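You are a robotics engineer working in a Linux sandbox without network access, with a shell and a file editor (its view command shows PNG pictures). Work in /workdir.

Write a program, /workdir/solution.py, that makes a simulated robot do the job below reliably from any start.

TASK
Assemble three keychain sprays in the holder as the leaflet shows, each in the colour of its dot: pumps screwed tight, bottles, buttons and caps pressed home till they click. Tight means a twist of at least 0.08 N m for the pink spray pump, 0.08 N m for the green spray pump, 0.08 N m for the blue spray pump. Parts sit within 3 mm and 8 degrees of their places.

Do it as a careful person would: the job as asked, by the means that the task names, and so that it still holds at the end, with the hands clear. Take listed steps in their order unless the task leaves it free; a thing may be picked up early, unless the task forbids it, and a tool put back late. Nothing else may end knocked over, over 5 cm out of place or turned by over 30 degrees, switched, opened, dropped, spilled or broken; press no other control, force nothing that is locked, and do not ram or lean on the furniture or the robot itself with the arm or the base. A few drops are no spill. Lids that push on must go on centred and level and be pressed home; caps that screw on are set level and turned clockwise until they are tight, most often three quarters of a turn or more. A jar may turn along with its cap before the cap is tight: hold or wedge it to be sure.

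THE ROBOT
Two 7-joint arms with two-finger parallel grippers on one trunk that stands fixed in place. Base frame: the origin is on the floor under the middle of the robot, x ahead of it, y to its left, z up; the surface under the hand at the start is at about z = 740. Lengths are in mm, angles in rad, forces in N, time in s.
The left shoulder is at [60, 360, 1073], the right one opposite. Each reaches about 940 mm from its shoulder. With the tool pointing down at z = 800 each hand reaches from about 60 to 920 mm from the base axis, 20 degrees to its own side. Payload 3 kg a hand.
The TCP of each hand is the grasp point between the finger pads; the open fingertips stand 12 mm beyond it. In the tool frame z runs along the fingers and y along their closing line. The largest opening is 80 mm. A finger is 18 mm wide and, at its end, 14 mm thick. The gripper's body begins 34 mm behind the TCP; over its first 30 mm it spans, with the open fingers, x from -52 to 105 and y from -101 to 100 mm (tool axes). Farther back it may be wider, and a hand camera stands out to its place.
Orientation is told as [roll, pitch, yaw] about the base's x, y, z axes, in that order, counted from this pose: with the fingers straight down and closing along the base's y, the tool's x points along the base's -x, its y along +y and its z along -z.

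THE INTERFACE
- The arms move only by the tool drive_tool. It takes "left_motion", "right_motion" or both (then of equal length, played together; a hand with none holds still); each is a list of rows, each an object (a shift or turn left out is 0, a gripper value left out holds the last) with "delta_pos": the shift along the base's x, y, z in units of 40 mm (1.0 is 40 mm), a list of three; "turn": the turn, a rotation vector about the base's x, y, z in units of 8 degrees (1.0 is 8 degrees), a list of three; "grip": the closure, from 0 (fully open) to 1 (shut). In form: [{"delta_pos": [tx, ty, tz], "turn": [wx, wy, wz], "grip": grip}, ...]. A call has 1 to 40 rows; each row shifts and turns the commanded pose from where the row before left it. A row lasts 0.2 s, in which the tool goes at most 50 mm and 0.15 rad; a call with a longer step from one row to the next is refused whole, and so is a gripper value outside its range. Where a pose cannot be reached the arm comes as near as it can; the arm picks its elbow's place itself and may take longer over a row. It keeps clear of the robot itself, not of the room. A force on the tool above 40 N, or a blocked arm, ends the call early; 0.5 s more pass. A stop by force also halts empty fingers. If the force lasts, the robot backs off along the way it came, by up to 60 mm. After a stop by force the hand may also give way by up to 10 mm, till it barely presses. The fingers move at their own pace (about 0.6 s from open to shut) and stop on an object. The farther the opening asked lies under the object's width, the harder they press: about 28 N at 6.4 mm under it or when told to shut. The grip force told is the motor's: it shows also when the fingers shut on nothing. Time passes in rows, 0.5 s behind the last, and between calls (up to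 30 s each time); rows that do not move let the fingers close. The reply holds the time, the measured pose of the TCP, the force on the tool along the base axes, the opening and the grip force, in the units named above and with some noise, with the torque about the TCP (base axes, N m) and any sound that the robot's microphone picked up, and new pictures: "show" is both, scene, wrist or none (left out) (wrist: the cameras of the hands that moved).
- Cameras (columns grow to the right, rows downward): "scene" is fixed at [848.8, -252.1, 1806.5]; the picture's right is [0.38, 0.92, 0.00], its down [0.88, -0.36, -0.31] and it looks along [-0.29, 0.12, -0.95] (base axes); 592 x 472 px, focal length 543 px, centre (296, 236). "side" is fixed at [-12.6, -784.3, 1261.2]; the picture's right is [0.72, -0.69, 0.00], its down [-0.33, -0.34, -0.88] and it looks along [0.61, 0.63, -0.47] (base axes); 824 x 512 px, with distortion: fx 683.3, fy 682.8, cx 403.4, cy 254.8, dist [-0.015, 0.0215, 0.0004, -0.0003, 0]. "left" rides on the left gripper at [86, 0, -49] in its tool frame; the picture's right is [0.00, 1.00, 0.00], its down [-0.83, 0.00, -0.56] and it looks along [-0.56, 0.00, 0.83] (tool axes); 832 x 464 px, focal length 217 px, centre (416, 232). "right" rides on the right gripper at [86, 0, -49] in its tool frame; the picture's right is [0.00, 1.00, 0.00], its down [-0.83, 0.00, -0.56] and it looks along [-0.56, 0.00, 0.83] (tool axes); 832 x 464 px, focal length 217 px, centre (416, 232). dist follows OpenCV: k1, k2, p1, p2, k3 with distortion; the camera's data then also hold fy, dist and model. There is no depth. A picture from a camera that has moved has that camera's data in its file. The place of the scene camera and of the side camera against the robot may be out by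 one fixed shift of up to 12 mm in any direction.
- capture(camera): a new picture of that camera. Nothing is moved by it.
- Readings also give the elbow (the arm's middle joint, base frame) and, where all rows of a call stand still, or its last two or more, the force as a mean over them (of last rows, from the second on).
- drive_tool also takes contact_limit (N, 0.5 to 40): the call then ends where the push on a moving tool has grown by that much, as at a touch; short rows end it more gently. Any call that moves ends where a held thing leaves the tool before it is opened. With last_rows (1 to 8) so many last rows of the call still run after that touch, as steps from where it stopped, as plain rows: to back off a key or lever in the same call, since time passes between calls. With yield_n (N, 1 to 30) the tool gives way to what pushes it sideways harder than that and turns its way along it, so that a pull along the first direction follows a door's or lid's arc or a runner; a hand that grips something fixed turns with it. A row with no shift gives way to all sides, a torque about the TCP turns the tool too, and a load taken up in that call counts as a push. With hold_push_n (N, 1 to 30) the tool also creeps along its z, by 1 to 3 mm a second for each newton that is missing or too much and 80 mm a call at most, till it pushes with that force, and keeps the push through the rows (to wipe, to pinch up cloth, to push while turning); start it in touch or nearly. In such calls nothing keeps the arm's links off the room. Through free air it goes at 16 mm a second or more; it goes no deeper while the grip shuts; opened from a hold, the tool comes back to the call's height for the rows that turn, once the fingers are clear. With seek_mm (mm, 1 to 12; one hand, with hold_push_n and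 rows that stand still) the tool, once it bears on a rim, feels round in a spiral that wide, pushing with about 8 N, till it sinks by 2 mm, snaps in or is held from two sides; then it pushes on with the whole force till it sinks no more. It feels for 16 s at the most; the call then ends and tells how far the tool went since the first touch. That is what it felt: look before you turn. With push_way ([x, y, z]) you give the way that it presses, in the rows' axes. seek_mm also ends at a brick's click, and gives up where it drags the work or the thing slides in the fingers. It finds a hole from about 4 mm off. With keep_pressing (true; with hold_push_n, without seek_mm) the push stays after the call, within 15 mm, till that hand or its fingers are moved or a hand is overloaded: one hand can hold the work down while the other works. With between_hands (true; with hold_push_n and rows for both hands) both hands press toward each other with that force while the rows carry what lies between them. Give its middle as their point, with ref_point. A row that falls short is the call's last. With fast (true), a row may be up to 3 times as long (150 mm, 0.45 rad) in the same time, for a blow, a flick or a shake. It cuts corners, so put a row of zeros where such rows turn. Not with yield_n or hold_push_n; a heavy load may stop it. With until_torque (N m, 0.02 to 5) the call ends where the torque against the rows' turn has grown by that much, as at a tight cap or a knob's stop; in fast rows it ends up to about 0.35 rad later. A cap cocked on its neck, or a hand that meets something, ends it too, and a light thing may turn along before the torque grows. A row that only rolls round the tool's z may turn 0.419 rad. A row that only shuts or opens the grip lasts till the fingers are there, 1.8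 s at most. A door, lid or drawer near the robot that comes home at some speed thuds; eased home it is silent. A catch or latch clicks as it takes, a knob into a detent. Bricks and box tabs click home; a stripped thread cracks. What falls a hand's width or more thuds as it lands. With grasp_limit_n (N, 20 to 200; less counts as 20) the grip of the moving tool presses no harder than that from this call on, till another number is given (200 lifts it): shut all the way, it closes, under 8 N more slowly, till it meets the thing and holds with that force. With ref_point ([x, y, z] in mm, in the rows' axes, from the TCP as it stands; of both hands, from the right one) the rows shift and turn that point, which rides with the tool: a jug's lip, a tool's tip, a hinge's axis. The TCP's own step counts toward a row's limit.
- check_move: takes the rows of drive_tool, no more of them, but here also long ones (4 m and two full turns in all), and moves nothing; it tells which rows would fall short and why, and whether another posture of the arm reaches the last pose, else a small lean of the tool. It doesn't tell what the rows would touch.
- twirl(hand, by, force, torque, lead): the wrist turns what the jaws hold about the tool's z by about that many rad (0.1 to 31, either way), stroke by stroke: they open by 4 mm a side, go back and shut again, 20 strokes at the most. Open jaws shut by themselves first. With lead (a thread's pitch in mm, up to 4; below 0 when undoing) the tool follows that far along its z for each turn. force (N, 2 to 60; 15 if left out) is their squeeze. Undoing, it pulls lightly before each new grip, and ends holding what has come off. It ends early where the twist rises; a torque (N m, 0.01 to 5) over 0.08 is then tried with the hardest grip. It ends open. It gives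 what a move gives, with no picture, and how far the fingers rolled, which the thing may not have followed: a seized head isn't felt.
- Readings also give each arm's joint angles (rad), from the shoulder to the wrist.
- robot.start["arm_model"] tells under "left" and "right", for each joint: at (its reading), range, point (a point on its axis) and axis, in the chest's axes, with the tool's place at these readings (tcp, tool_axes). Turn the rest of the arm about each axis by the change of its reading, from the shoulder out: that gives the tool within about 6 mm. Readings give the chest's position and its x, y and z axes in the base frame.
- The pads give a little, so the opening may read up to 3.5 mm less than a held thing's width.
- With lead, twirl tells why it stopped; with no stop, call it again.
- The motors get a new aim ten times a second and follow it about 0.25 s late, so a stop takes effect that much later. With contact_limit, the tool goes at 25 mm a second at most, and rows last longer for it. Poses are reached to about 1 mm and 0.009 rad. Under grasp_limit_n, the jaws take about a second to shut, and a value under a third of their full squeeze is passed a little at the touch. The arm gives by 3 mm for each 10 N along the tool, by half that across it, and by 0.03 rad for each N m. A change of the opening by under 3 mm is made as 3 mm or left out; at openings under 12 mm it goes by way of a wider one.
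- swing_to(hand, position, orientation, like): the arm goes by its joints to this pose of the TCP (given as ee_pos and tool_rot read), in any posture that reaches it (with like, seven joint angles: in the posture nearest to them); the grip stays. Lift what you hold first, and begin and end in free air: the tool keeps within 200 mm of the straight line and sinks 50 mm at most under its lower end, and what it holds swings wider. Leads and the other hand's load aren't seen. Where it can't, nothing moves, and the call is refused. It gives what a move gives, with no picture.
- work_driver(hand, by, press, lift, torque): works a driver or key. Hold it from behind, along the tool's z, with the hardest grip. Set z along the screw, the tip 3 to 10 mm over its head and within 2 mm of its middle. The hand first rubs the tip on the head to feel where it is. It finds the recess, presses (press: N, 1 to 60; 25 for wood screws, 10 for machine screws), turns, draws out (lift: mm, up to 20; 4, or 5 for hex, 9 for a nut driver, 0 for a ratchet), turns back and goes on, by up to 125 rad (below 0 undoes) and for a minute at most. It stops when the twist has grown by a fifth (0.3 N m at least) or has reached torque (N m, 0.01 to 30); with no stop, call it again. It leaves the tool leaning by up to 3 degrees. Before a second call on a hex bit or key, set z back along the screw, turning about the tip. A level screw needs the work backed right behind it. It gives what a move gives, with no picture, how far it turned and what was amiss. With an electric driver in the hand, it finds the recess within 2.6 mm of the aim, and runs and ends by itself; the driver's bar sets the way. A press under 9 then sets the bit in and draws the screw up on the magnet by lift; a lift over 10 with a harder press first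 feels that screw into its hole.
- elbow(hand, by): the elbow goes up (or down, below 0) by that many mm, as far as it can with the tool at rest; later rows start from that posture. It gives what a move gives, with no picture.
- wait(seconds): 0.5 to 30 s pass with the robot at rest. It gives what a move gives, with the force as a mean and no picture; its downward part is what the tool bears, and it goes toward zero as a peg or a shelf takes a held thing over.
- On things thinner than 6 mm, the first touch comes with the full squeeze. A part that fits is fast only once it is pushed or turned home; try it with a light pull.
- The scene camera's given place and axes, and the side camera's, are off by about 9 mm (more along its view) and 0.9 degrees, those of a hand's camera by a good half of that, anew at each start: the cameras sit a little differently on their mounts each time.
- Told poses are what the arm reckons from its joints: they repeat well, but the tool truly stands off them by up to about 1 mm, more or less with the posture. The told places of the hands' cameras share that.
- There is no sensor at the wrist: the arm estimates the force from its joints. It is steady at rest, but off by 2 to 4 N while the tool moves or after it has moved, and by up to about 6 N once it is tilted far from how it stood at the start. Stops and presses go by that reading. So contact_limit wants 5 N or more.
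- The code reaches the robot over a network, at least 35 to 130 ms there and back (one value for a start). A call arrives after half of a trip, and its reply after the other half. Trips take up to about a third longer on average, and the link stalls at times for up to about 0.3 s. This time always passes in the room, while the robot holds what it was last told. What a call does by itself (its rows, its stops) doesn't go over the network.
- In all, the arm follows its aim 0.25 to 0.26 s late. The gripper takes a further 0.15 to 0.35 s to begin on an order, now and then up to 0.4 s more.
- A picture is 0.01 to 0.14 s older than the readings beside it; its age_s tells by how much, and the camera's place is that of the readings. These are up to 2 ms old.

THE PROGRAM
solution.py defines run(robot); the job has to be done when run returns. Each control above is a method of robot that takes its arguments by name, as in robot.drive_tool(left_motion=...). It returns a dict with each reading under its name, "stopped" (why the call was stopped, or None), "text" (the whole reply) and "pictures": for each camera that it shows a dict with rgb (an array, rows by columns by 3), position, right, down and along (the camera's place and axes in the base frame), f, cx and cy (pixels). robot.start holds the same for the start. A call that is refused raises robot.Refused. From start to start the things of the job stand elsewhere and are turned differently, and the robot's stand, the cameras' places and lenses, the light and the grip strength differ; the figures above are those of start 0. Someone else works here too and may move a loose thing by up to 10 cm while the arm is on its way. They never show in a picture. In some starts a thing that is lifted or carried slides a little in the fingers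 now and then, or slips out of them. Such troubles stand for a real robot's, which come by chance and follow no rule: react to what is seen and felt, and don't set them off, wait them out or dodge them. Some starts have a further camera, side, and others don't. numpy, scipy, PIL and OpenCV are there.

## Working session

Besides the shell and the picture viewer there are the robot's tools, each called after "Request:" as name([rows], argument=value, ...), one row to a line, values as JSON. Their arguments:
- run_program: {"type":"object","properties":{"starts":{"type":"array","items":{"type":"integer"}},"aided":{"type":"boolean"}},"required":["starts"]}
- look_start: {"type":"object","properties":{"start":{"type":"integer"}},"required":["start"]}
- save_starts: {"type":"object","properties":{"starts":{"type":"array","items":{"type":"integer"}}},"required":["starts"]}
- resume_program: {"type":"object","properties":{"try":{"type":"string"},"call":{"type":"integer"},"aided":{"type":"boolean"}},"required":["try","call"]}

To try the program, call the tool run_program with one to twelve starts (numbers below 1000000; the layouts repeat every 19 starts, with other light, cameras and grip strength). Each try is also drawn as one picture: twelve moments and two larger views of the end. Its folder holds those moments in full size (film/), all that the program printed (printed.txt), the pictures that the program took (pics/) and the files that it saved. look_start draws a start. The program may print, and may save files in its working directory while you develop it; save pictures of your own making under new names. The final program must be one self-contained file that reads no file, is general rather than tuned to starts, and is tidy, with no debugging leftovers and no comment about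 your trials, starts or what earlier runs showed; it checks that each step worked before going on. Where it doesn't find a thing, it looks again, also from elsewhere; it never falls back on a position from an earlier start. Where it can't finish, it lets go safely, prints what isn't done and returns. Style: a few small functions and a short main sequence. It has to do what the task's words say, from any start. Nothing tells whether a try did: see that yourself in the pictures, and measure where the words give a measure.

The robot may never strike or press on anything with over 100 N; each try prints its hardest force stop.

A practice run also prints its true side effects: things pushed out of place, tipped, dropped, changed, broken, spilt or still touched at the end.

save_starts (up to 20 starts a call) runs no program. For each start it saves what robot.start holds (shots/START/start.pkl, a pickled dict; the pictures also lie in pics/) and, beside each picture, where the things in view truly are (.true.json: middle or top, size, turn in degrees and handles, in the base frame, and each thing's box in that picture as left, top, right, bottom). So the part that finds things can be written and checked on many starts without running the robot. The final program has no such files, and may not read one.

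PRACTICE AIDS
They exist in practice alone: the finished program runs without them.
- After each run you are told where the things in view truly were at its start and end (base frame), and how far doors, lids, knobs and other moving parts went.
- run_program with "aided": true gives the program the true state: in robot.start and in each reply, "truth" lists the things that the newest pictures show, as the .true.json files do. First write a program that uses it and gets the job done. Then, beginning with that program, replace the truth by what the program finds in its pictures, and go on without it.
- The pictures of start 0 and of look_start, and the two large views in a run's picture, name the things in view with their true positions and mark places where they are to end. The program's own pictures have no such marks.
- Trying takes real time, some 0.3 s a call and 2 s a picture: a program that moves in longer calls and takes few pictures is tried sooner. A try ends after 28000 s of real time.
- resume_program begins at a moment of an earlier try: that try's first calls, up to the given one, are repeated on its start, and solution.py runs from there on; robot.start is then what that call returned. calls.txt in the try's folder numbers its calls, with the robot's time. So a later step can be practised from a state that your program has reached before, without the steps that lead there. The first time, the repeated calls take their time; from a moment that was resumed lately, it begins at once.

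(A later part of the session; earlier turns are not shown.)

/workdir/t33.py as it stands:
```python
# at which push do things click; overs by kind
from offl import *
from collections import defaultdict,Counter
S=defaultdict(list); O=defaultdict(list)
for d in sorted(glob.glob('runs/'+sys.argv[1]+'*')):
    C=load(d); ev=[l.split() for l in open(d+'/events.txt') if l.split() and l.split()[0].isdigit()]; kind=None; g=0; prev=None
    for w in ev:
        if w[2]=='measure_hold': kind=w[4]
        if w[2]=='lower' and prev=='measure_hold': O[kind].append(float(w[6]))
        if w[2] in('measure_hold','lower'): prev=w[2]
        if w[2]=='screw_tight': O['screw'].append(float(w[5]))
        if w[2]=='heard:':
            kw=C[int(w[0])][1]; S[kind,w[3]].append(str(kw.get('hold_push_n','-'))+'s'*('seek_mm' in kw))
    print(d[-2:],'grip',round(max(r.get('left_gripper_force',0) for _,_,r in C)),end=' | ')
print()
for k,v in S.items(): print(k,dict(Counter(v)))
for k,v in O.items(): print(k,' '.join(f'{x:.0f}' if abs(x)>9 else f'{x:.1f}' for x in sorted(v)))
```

```bash
cd /workdir && export OMP_NUM_THREADS=1 OPENBLAS_NUM_THREADS=1; ls runs/014_start38 runs/014_start38/film | head -40; cat t26.py; python3 t26.py 014 2>&1 | cut -c1-220 | head -50
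```

```text
runs/014_start38:
calls.pkl
calls.txt
events.txt
film
film.png
looks.pkl
pics
printed.txt
solution.py

runs/014_start38/film:
00_0s.png
01_37s.png
02_93s.png
03_136s.png
04_196s.png
05_278s.png
06_428s.png
07_589s.png
08_727s.png
09_941s.png
10_1184s.png
11_1339s.png
# when do seated bumpers/bottles move?
from offl import *
for d in sorted(glob.glob('runs/'+sys.argv[1]+'*')):
    C=load(d); ev=open(d+'/events.txt').read().split('\n')
    done={}
    for l in ev:
        w=l.split()
        if 'DONE' in w and len(w)>5 and w[5] in('bumper','bottle'): done[w[4]+' '+TN[w[5]]]=int(w[0])
    last={}
    for i,(n,kw,r) in enumerate(C):
        ch=[]
        for t in r.get('truth',[]):
            k=t['name']
            if k in done and i>=done[k]:
                x=np.r_[t['centre'],t['tilt']]
                if k in last and (np.abs(x-last[k])>=(2,2,2,3)).any(): ch.append(f"{k.split()[0][0]}{k.split()[-1][:3]}{np.int_(x-last[k])}"); last[k]=x
                last.setdefault(k,x)
        if ch:
            h=kw.get('hand') or kw.get('camera') or ('left' if 'left_motion' in kw else 'right')
            e=[l for l in ev if l.split() and l.split()[0].isdigit() and int(l.split()[0])>=i and 'stopped' not in l and 'heard' not in l][:1]
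            print(d[-2:],i,n[:5],{k[:7]:v for k,v in kw.items() if k in('hold_push_n','seek_mm','contact_limit')},' '.join(ch).replace('  ',' ').replace('[ ','['),'|',' '.join(e[0].split()[2:7]) if e else '')
38 205 drive {'hold_pu': 8, 'seek_mm': 4} pbum[0 -2 0 0] gbum[-2 -1 0 0] | feel_in True [-1.8 2.0 -0.3]
38 372 drive {'contact': 6} bbum[1 -1 1 4] | lower blue bottle over 14.2
38 373 drive {'hold_pu': 8, 'seek_mm': 4} bbum[0 0 -1 -4] | feel_in True [-0.9 -1.1 0.0]
38 751 drive {'hold_pu': 12} pbum[2 0 0 1] | press True F [-3.4 0.2
38 802 drive {} bbot[-2 0 1 1] | fit_part DONE blue cap
39 290 drive {'contact': 6} gbum[-1 0 2 6] | lower green bottle over 1.6
39 291 drive {'contact': 6} gbum[1 0 -2 -6] | lower green bottle over 1.6
39 557 drive {'contact': 6} bbot[-2 0 1 1] | lower blue pump over 3.3
39 639 drive {'contact': 6} bbot[2 0 0 -1] | lower blue button over 0.3
42 245 drive {'contact': 6} pbum[-1 -1 1 5] | lower pink bottle over 0.9
42 246 drive {'contact': 6} pbum[0 1 -1 -5] | lower pink bottle over 0.9
42 301 drive {'contact': 6} gbum[-1 -1 1 4] | lower green bottle over 15.6
42 302 drive {'hold_pu': 8, 'seek_mm': 4} gbum[2 1 3 8] | lower green bottle over 12.9
42 304 drive {} gbum[0 -1 1 4] | lower green bottle over 12.9
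42 307 drive {} gbum[-2 0 -2 -6] | lower green bottle over 11.6
42 310 drive {} gbum[1 0 2 -1] | lower green bottle over 12.2
42 311 drive {} gbum[-1 0 0 5] | lower green bottle over 12.2
42 314 drive {} gbum[-1 -1 1 3] | lower green bottle over 12.5
42 315 drive {} gbum[3 2 -1 -3] | lower green bottle over 12.5
42 318 drive {} gbum[-1 -1 -2 -3] | lower green bottle over 15.7
42 322 drive {} gbum[0  1 -3 -11] | lower green bottle over 0.2
42 327 drive {} gbum[-1 0 1 3] | fit_part DONE green bottle err
42 328 drive {} gbum[0 0 -1 -3] | fit_part DONE green bottle err
42 379 drive {'contact': 6} bbum[0 -1 2 5] | lower blue bottle over 15.0
42 380 drive {'hold_pu': 8, 'seek_mm': 4} pbum[0 -2 0 0] gbum[-2 -2 0 0] bbum[-6 -1 -2 -4] pbot[0 -2 0 0] gbot[-2 -2 0 0] | feel_in True [-8.1 -1.1 0.2]
42 658 drive {'contact': 6} pbot[2 1 1 1] | lower pink button over 0.2
42 685 drive {'hold_pu': 12} gbot[1 2 0 1] | press True F [-2.3 -1.7
42 734 drive {'hold_pu': 16} bbot[2 0 0 1] | survey
42 737 drive {} bbot[-3 -2 2 4] | survey
42 738 drive {} bbot[2 2 0 -5] | survey
42 915 drive {} bbot[0 2 0 0] | fit_part DONE blue button
42 980 drive {'contact': 6} pbum[2 0 0 0] | lower pink cap over 19.7
45 187 drive {'hold_pu': 8, 'seek_mm': 4} pbum[3 -3 0 1] gbum[1 -4 0 0] bbum[-1 -3 0 0] | feel_in True [0.6 0.4 -0.1]
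45 236 drive {'contact': 6} gbum[-1 1 1 3] | lower green bottle over 15.3
45 237 drive {'hold_pu': 8, 'seek_mm': 4} gbum[1 0 -1 -3] | feel_in True [1.9 -1.9 0.5]
45 341 drive {'hold_pu': 8, 'seek_mm': 4} bbum[1 2 6 19] | lower blue bottle over 5.4
45 342 drive {} bbum[0 -1 -3 -8] | lower blue bottle over 5.4
45 343 drive {} bbum[0 -1  4 -10] | lower blue bottle over 5.4
45 345 drive {'contact': 6} bbum[0 0 -4 0] | lower blue bottle over 5.4
45 346 drive {'hold_pu': 12} bbum[0 0 -3 -1] | press True F [-4.8 -1.1
45 522 drive {'contact': 6} gbot[-2 0 1 1] | lower green pump over 2.5
45 572 drive {'contact': 6} bbum[0 1 4 1] bbot[-1 1 4 1] | lower blue pump over 6.6
45 573 drive {} bbum[0 0 -4 -1] bbot[1 0 -4 -1] | screw_tight True z 1.9
45 627 drive {'contact': 6} gbot[2 0 0 -1] | lower green button over -0.0
45 737 drive {} bbot[-2 0 1 1] | lower blue cap over 19.9
45 1028 drive {} pbum[0 0 1 3] pbot[-1 2 2 4] | fit_part DONE pink cap err
45 1029 drive {} pbum[1 -1 -1 -4] pbot[2 -3 -2 -4] | fit_part DONE pink cap err
48 329 drive {'contact': 6} pbum[0 0 2 5] | lower pink bottle over 1.5
48 330 drive {'contact': 6} pbum[0 0 -2 -5] | lower pink bottle over 1.5
48 659 drive {'contact': 6} gbot[-2 0 1 1] | lower green pump over 3.3
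```

View /workdir/runs/014_start42/film.png

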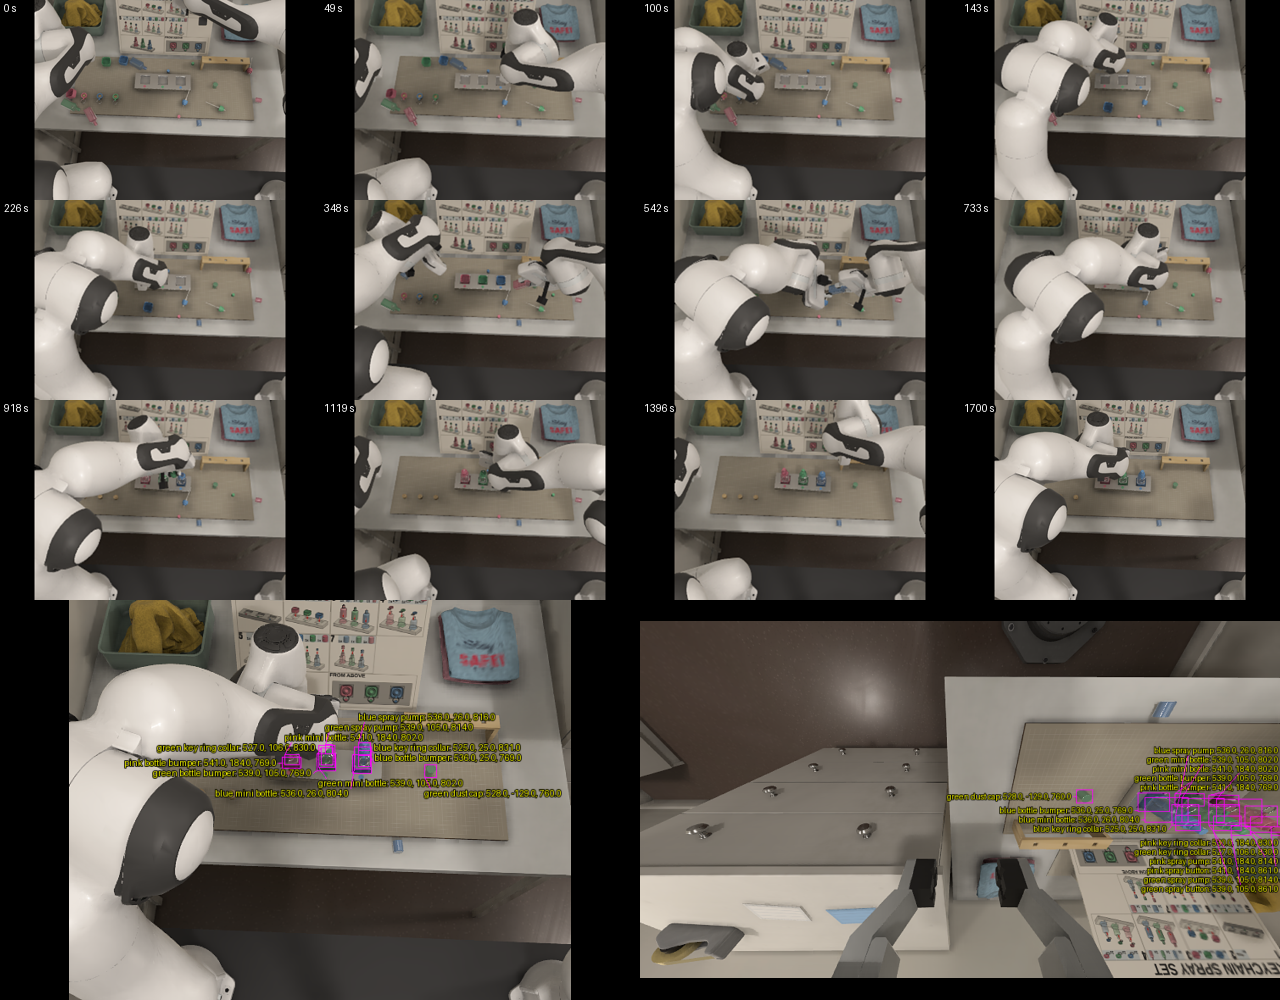

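```bash
cd /workdir && export OMP_NUM_THREADS=1 OPENBLAS_NUM_THREADS=1; grep -n -A22 'def feel_in' src_013/h_work.py; for r in 013 014; do for d in runs/${r}_*; do grep -E ' lower | feel_in ' $d/events.txt | awk -v d=${d#runs/} '{ if ($3=="lower") {k=$4" "$5; s=s" "$7} else { n=split(s,a," "); if (n>1 || a[1]>9) print d,k,s,"=>",$4,$5,$6,$7; s="" } }'; done; done | grep -v None | cut -c1-170
```

```text
145:def feel_in(arm, goal):
146-    """Lower the part onto its seat; where it lands on a rim, try again a little aside. Tell whether it is on."""
147-    clicks = arm.bench.clicks
148-    for x, y in ((0, 0), (1.7, 0), (-1.7, 0), (0, 1.7), (0, -1.7), (3.4, 0), (-3.4, 0)):
149-        aim = shift(*goal[:2, :2] @ (x, y)) @ goal
150-        if x or y:
151-            arm.line(shift(z=4) @ arm.tool, 30)
152-            arm.line(shift(z=(arm.tool - aim)[2, 3]) @ aim, 30)
153-        if lower(arm, aim) < arm.part.kind.rim or arm.bench.clicks > clicks:
154-            return True
155-    return False
156-
157-
158-def put_on(arm):
159-    """Bring the held part over its stack, see how it sits in the fingers, and lower it on."""
160-    bench, part = arm.bench, arm.part
161-    stack = [s for other in bench.parts if other.fitted and other.colour == part.colour for s in other.solids()]
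162-    rise = hull(bench.fixtures[0], *stack)[:, 2].max() - hull(*moved(bench.seat(part), part.kind.solids))[:, 2].min()
163-
164-    def goal():
165-        seat = best_seat(arm, part, arm.hold)
166-        if seat is None:
167-            raise Trouble(f'the {part} cannot be brought to its seat')
013_start19 pink bumper  -0.1 -0.9 -0.3 -0.8 4.4 0.0 => True [0.4 0.1 0.0]
013_start19 green bumper  6.6 7.6 7.2 7.4 7.7 9.0 9.0 => False [3.8 -0.0 9.0]
013_start20 pink bumper  0.4 -0.0 0.1 -0.5 -0.2 => True [-0.5 0.3 -0.2]
013_start23 pink bumper  -1.1 2.3 -1.6 -0.1 -0.3 12.5 12.0 12.6 13.4 11.0 12.2 11.7 => False [-0.9 -2.9 11.7]
013_start23 pink bumper  10.5 13.2 11.9 13.2 10.8 12.5 13.2 => False [0.7 -3.4 13.2]
013_start23 pink bumper  5.4 7.1 7.6 8.4 9.2 0.3 => True [-1.5 0.1 0.3]
013_start23 green bumper  7.6 6.3 10.0 7.1 7.9 6.8 10.1 => False [3.6 0.2 10.1]
013_start23 green bumper  7.0 -0.0 => True [-1.2 0.4 -0.0]
013_start23 blue bumper  6.8 7.0 7.0 9.4 -0.4 => True [-1.5 -0.0 -0.4]
013_start26 pink bumper  -0.1 -0.2 6.5 6.9 7.7 6.8 8.0 8.6 9.2 => False [0.3 -3.1 9.2]
013_start26 green bumper  6.0 0.1 => True [-0.4 0.2 0.1]
013_start29 pink bumper  0.6 -1.2 3.2 1.0 0.2 -0.4 3.6 5.4 3.8 => True [0.3 1.3 3.8]
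013_start31 pink bumper  -0.1 -0.2 6.2 6.8 9.6 7.8 2.3 => True [-0.8 0.4 2.3]
013_start31 green bumper  6.0 6.3 7.1 6.6 6.9 7.5 8.9 => False [2.8 0.1 8.9]
013_start31 green bumper  5.5 5.2 7.2 6.8 6.4 7.0 9.5 => False [3.4 -0.2 9.5]
013_start31 green bumper  -0.4 6.8 0.3 => True [0.2 1.4 0.3]
013_start31 blue bumper  7.2 6.2 8.4 6.7 7.7 7.4 9.8 => False [0.6 3.9 9.8]
013_start31 blue bumper  10.0 9.9 11.7 10.0 11.2 10.4 13.1 => False [-0.5 3.4 13.1]
013_start31 blue bumper  3.2 9.2 6.8 10.9 10.7 9.2 9.8 12.2 => False [3.4 0.8 12.2]
013_start31 blue bumper  7.5 5.0 8.4 8.4 7.4 1.1 => True [-2.8 0.2 1.1]
013_start34 pink bumper  -0.6 -1.1 0.8 7.1 6.7 8.1 8.0 -0.0 => True [-0.9 0.4 -0.0]
013_start34 green bumper  6.1 5.6 8.0 6.2 7.6 6.3 8.9 => False [3.5 -0.2 8.9]
013_start34 green bumper  6.0 5.8 8.1 5.8 7.4 2.8 => True [-2.1 1.1 2.8]
013_start34 blue bumper  6.6 7.7 7.2 8.0 7.8 9.8 9.3 => False [0.2 3.5 9.3]
013_start35 pink bumper  -0.0 -1.2 -0.3 0.4 0.3 => True [-0.3 -0.4 0.3]
014_start38 pink bumper  1.7 -0.4 -0.3 0.1 5.9 => True [-1.2 -0.4 -2.6]
014_start38 blue bumper  9.7 => True [-1.8 2.0 -0.3]
014_start38 pink bottle  15.4 => True [-0.2 0.1 1.1]
014_start38 green bottle  -0.1 0.4 => True [0.0 0.3 0.4]
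014_start38 blue bottle  14.2 => True [-0.9 -1.1 0.0]
014_start38 green button  0.9 6.4 => True [-0.1 -0.5 1.8]
014_start39 pink bumper  -0.1 -0.0 -0.4 -0.3 6.2 => True [-1.3 0.5 -0.1]
014_start42 pink bumper  4.7 0.1 2.8 -0.1 5.5 => True [0.9 -1.5 -1.5]
014_start42 green bottle  15.6 12.9 11.6 12.2 12.5 15.7 0.2 => True [0.0 3.5 0.2]
014_start42 blue bottle  15.0 => True [-8.1 -1.1 0.2]
014_start42 green collar  14.5 14.5 14.6 14.9 -1.4 => True [-0.5 -2.0 -1.4]
014_start42 blue collar  14.6 14.5 14.5 14.7 14.7 -1.9 => True [-2.7 -2.4 -1.9]
014_start42 blue button  5.8 5.8 -1.0 => True [2.5 -1.9 -1.0]
014_start42 blue button  F -1.4 -1.8 7.2 7.2 7.1 7.2 7.1 2.4 => True [-3.2 0.1 2.4]
014_start42 pink cap  19.6 19.6 19.8 19.6 19.9 19.8 19.7 => False [3.0 0.2 19.7]
014_start42 pink cap  19.7 19.8 19.6 19.7 19.9 19.6 19.6 => False [4.7 -0.3 19.6]
014_start45 pink bumper  -0.5 0.5 5.1 => True [-1.0 -0.8 -2.8]
014_start45 pink bottle  14.6 => True [0.6 0.4 -0.1]
014_start45 green bottle  15.3 => True [1.9 -1.9 0.5]
014_start45 blue bottle  16.3 5.4 => True [-0.1 -1.0 5.4]
014_start45 blue cap  19.5 19.9 19.7 19.8 19.7 19.8 19.7 => False [3.5 0.3 19.7]
014_start45 blue cap  19.7 19.7 19.6 19.7 19.7 19.8 19.6 => False [4.0 -0.6 19.6]
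014_start45 blue cap  0.3 -0.1 -0.9 19.1 19.0 18.8 18.8 18.8 18.9 18.8 => False [1.9 1.6 18.8]
014_start45 blue cap  18.9 18.8 18.8 18.9 18.8 18.9 18.9 => False [2.4 1.8 18.9]
014_start45 pink cap  -0.6 0.7 => True [0.4 0.1 0.7]
014_start48 pink bumper  -0.3 0.6 0.2 -0.8 1.2 -0.4 0.5 => True [0.4 0.1 0.5]
014_start48 green bottle  16.3 => True [0.0 0.9 1.2]
014_start53 pink bumper  -0.0 -1.7 0.6 -1.1 7.1 => True [-0.8 0.0 -0.1]
014_start53 blue button  0.0 1.0 => True [0.5 0.1 1.0]
014_start53 green cap  20.1 20.0 20.0 20.1 20.0 20.2 20.0 => False [4.1 -0.2 20.0]
014_start53 green cap  20.0 20.0 20.0 20.1 20.1 19.9 19.9 => False [4.1 -1.0 19.9]
014_start54 pink bumper  -0.1 -0.1 0.3 -0.1 0.1 => True [0.4 1.0 0.1]
014_start54 green button  -1.2 -0.6 => True [0.5 0.1 -0.6]
014_start54 blue button  0.3 0.6 => True [0.3 -0.4 0.6]
014_start56 pink bumper  -0.6 -1.1 -0.5 1.0 0.2 => True [-0.2 -0.0 0.2]
014_start56 green bottle  14.4 => True [-3.1 0.8 -0.8]
014_start56 blue bottle  16.0 => True [-0.5 -1.9 0.9]
014_start56 pink button  -0.5 -0.1 => True [0.1 0.9 -0.1]
```

```bash
cd /workdir && export OMP_NUM_THREADS=1 OPENBLAS_NUM_THREADS=1; cat t27.py; python3 t27.py 014 bottle bumper | cut -c1-170 | head -70
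```

```text
# at each first lowering: held part's true offset from the true target, and my errors
from offl import *
import re
UNDER={'bumper':None,'bottle':'bumper','collar':'bottle','pump':'bottle','button':'pump','cap':'pump'}
rows=[]
for d in sorted(glob.glob('runs/'+sys.argv[1]+'*')):
    R=Run(d); ev=[l.split() for l in open(d+'/events.txt') if l.split() and l.split()[0].isdigit()]
    for k,w in enumerate(ev):
        if w[2]=='measure_hold':
            nx=next((x for x in ev[k+1:] if x[2] in('lower','hand_over','TROUBLE','measure_hold')),None)
            if not nx or nx[2]!='lower': continue
            n=int(w[0]); c,kind,h=w[3],w[4],w[5]; l=R.L[max(m for m in R.L if m<=n)]
            i=next(i for i in range(n,n+9) if 'contact_limit' in R.C[i][1]); r=R.C[i-1][2]; T={t['name']:t for t in r['truth']}
            p=T.get(c+' '+TN[kind]); u=T.get(c+' '+TN[UNDER[kind]]) if UNDER[kind] else None
            if not p: continue
            seat=apply(l['holder'],(0,l['dots'][c][1],0))[:2]
            pc=np.array(p['centre'][:2])+(12.5*(kind=='collar'),0)
            rows.append((kind,f"{d[-2:]}{h[0]} {n} {c[0]} part-seat {(pc-seat).round(1)} t{p['tilt']} y{(p['yaw']+45)%90-45:.0f}"+(f" under-seat {(u['centre'][:2]-seat).round(1)} t{u['tilt']} y{(u['yaw']+45)%90-45:.0f}" if u else '')+f" over {nx[6]}"))
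for k,s in sorted(rows,key=first):
    if k in sys.argv[2:]: print(k[:3],' '.join(s.split()).replace('[ ','[').replace('. ',' '))
bot 38l 250 p part-seat [0.1 0.6] t0 y-1 under-seat [-1.9 1.6] t0 y0 over 15.4
bot 38r 319 g part-seat [0.3 0.6] t1 y0 under-seat [-1.7 1.6] t0 y-1 over 0.4
bot 38r 370 b part-seat [0.4 1.6] t1 y-1 under-seat [-1.6 1.6] t0 y0 over 14.2
bot 39r 241 p part-seat [-0.6 -0.9] t1 y-1 under-seat [-0.6 1.1] t0 y1 over 1.3
bot 39r 288 g part-seat [-0.6 0.1] t2 y0 under-seat [-0.6 0.1] t0 y0 over 1.6
bot 39r 336 b part-seat [-0.5 1.1] t0 y0 under-seat [-0.5 1.1] t0 y0 over 1.3
bot 42r 243 p part-seat [0.1 0.9] t1 y0 under-seat [0.1 0.9] t0 y1 over 0.9
bot 42r 299 g part-seat [-0.8 -1.1] t2 y1 under-seat [0.2 0.9] t0 y0 over 15.6
bot 42r 377 b part-seat [1.3 0.9] t0 y-5 under-seat [-0.7 0.9] t0 y1 over 15.0
bot 45r 184 p part-seat [-0 0.4] t1 y0 under-seat [-2 2.4] t0 y1 over 14.6
bot 45r 234 g part-seat [0.1 1.4] t1 y0 under-seat [1.1 -1.6] t0 y0 over 15.3
bot 45r 338 b part-seat [0.3 2.4] t0 y0 under-seat [0.3 -1.6] t0 y0 over 16.3
bot 48r 327 p part-seat [0.1 -0.7] t1 y0 under-seat [0.1 0.3] t0 y0 over 1.5
bot 48l 378 g part-seat [-0 -1.7] t1 y0 under-seat [-0 -0.7] t0 y0 over 16.3
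bot 48r 428 b part-seat [-0.2 0.3] t0 y0 under-seat [-0.2 -0.7] t0 y0 over 1.0
bot 53r 244 p part-seat [-0.8 -0 ] t0 y-1 under-seat [-0.8 1 ] t0 y1 over 2.1
bot 53r 294 g part-seat [-0.8 -0 ] t1 y0 under-seat [0.2 1 ] t0 y0 over 2.1
bot 53l 341 b part-seat [0.2 -1 ] t1 y0 under-seat [0.2 1 ] t0 y0 over 1.4
bot 54r 245 p part-seat [-0.1 -0.2] t1 y1 under-seat [-0.1 0.8] t0 y0 over 0.1
bot 54r 304 g part-seat [-0.2 -0.2] t1 y0 under-seat [0.8 -0.2] t0 y0 over 1.1
bot 54r 352 b part-seat [0.8 0.8] t0 y0 under-seat [-0.2 -0.2] t0 y-1 over 0.7
bot 56r 341 p part-seat [0.3 -0.6] t1 y0 under-seat [-0.7 -0.6] t0 y0 over 1.4
bot 56r 390 g part-seat [0.1 0.4] t1 y-1 under-seat [-0.9 0.4] t0 y0 over 14.4
bot 56r 439 b part-seat [-1.1 2.4] t0 y-1 under-seat [-2.1 -0.6] t0 y0 over 16.0
bum 38l 153 p part-seat [-0.9 3.6] t1 y0 over 5.9
bum 38l 176 g part-seat [-0.7 -0.4] t3 y0 over 8.0
bum 38l 201 b part-seat [0.4 0.6] t0 y0 over 9.7
bum 39l 144 p part-seat [1.4 0.1] t1 y0 over 6.2
bum 39l 167 g part-seat [-0.6 1.1] t0 y-1 over 0.1
bum 39r 192 b part-seat [-0.5 1.1] t0 y0 over 6.4
bum 42l 144 p part-seat [0.1 1.9] t1 y0 over 5.5
bum 42l 167 g part-seat [-0.8 0.9] t1 y1 over 5.6
bum 42l 195 b part-seat [0.3 -0.1] t0 y0 over -0.2
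bum 45l 93 p part-seat [-0 3.4] t1 y1 over 5.1
bum 45l 116 g part-seat [0.1 0.4] t0 y1 over 7.6
bum 45l 140 b part-seat [-0.7 3.4] t1 y1 over 4.4
bum 48l 239 p part-seat [-0.9 -0.7] t0 y0 over 0.5
bum 48l 261 g part-seat [-0 1.3] t0 y0 over -0.4
bum 48l 283 b part-seat [-0.2 -0.7] t0 y0 over 0.2
bum 53l 148 p part-seat [-0.8 -0 ] t1 y1 over 7.1
bum 53l 171 g part-seat [-0.8 1 ] t0 y0 over 0.2
bum 53r 196 b part-seat [-0.8 1 ] t0 y0 over -0.2
bum 54l 151 p part-seat [-0.1 -1.2] t1 y0 over 0.1
bum 54l 177 g part-seat [-0.2 0.8] t4 y-1 over 2.9
bum 54l 199 b part-seat [0.8 0.8] t0 y0 over 6.6
bum 56r 207 p part-seat [0.3 -0.6] t0 y0 over 0.2
bum 56l 232 g part-seat [0.1 0.4] t0 y0 over 0.2
bum 56r 295 b part-seat [-1.1 -0.6] t0 y0 over 0.3
```

```bash
cd /workdir && export OMP_NUM_THREADS=1 OPENBLAS_NUM_THREADS=1; cp -r src src_014; grep -h -c press_with runs/014*/events.txt; python3 t33.py 014 | cut -c1-260 | head -30; grep -h -E 'TROUBLE' runs/014*/events.txt | cut -c13- | sed -E 's/(pink|green|blue|left|right) //' | sort | uniq -c | sort -rn
```

```text
0
0
0
0
0
0
0
0
38 grip 37 | 39 grip 32 | 42 grip 45 | 45 grip 36 | 48 grip 34 | 53 grip 39 | 54 grip 43 | 56 grip 46 | 
('bottle', 'snap') {'24': 7, '18': 16, '12': 1}
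('button', 'snap') {'-': 15, '8s': 1, '12': 7}
('cap', 'snap') {'12': 14, '-': 1}
('button', 'pop') {'24': 1}
('button', 'thud') {'-': 1}
(None, 'thud') {'-': 1}
bumper -0.4 -0.2 -0.2 0.1 0.1 0.2 0.2 0.2 0.2 0.3 0.5 2.9 4.4 5.1 5.5 5.6 5.9 6.2 6.4 6.6 7.1 7.6 8.0 10
bottle 0.1 0.4 0.7 0.9 1.0 1.1 1.3 1.3 1.4 1.4 1.5 1.6 2.1 2.1 14 14 15 15 15 15 16 16 16 16
collar -4.2 -2.6 -2.5 -2.4 -2.3 -2.3 -2.3 -1.9 -1.8 -1.7 -1.6 -1.5 -1.3 -1.2 -1.2 -1.0 -1.0 -0.9 -0.8 -0.7 -0.2 -0.1 14 15
pump 2.0 2.3 2.5 2.6 2.7 2.7 2.8 2.9 3.0 3.0 3.0 3.3 3.3 3.5 3.6 3.7 3.8 3.8 4.0 4.1 4.5 4.7 6.6 8.2
screw -0.5 0.5 0.8 0.8 0.8 0.8 0.8 0.9 0.9 0.9 0.9 1.0 1.0 1.3 1.4 1.6 1.9 2.0 2.0 2.0 2.1 2.1 2.1 2.2
button -1.8 -1.8 -1.8 -1.5 -1.2 -0.9 -0.6 -0.1 -0.1 -0.1 -0.0 -0.0 -0.0 0.0 0.2 0.2 0.2 0.2 0.3 0.5 0.6 0.9 0.9 1.0 1.0 5.8 6.4 7.2
cap -0.8 -0.1 -0.0 0.1 0.1 0.2 0.3 0.4 0.4 0.4 0.5 0.7 0.7 0.8 1.0 19 19 20 20 20 20 20 20
      8 TROUBLE the button was not found
      6 TROUBLE the arm has no free way
      3 TROUBLE the cap does not go on
      2 TROUBLE there is no room to put the button down
      1 TROUBLE the fingers missed the pump
      1 TROUBLE the collar slipped out of the hand
      1 TROUBLE the button is not where it was
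      1 TROUBLE the bumper is not where it was
      1 TROUBLE the bottle slipped out of the hand
      1 TROUBLE the arm finds no place to look from
```

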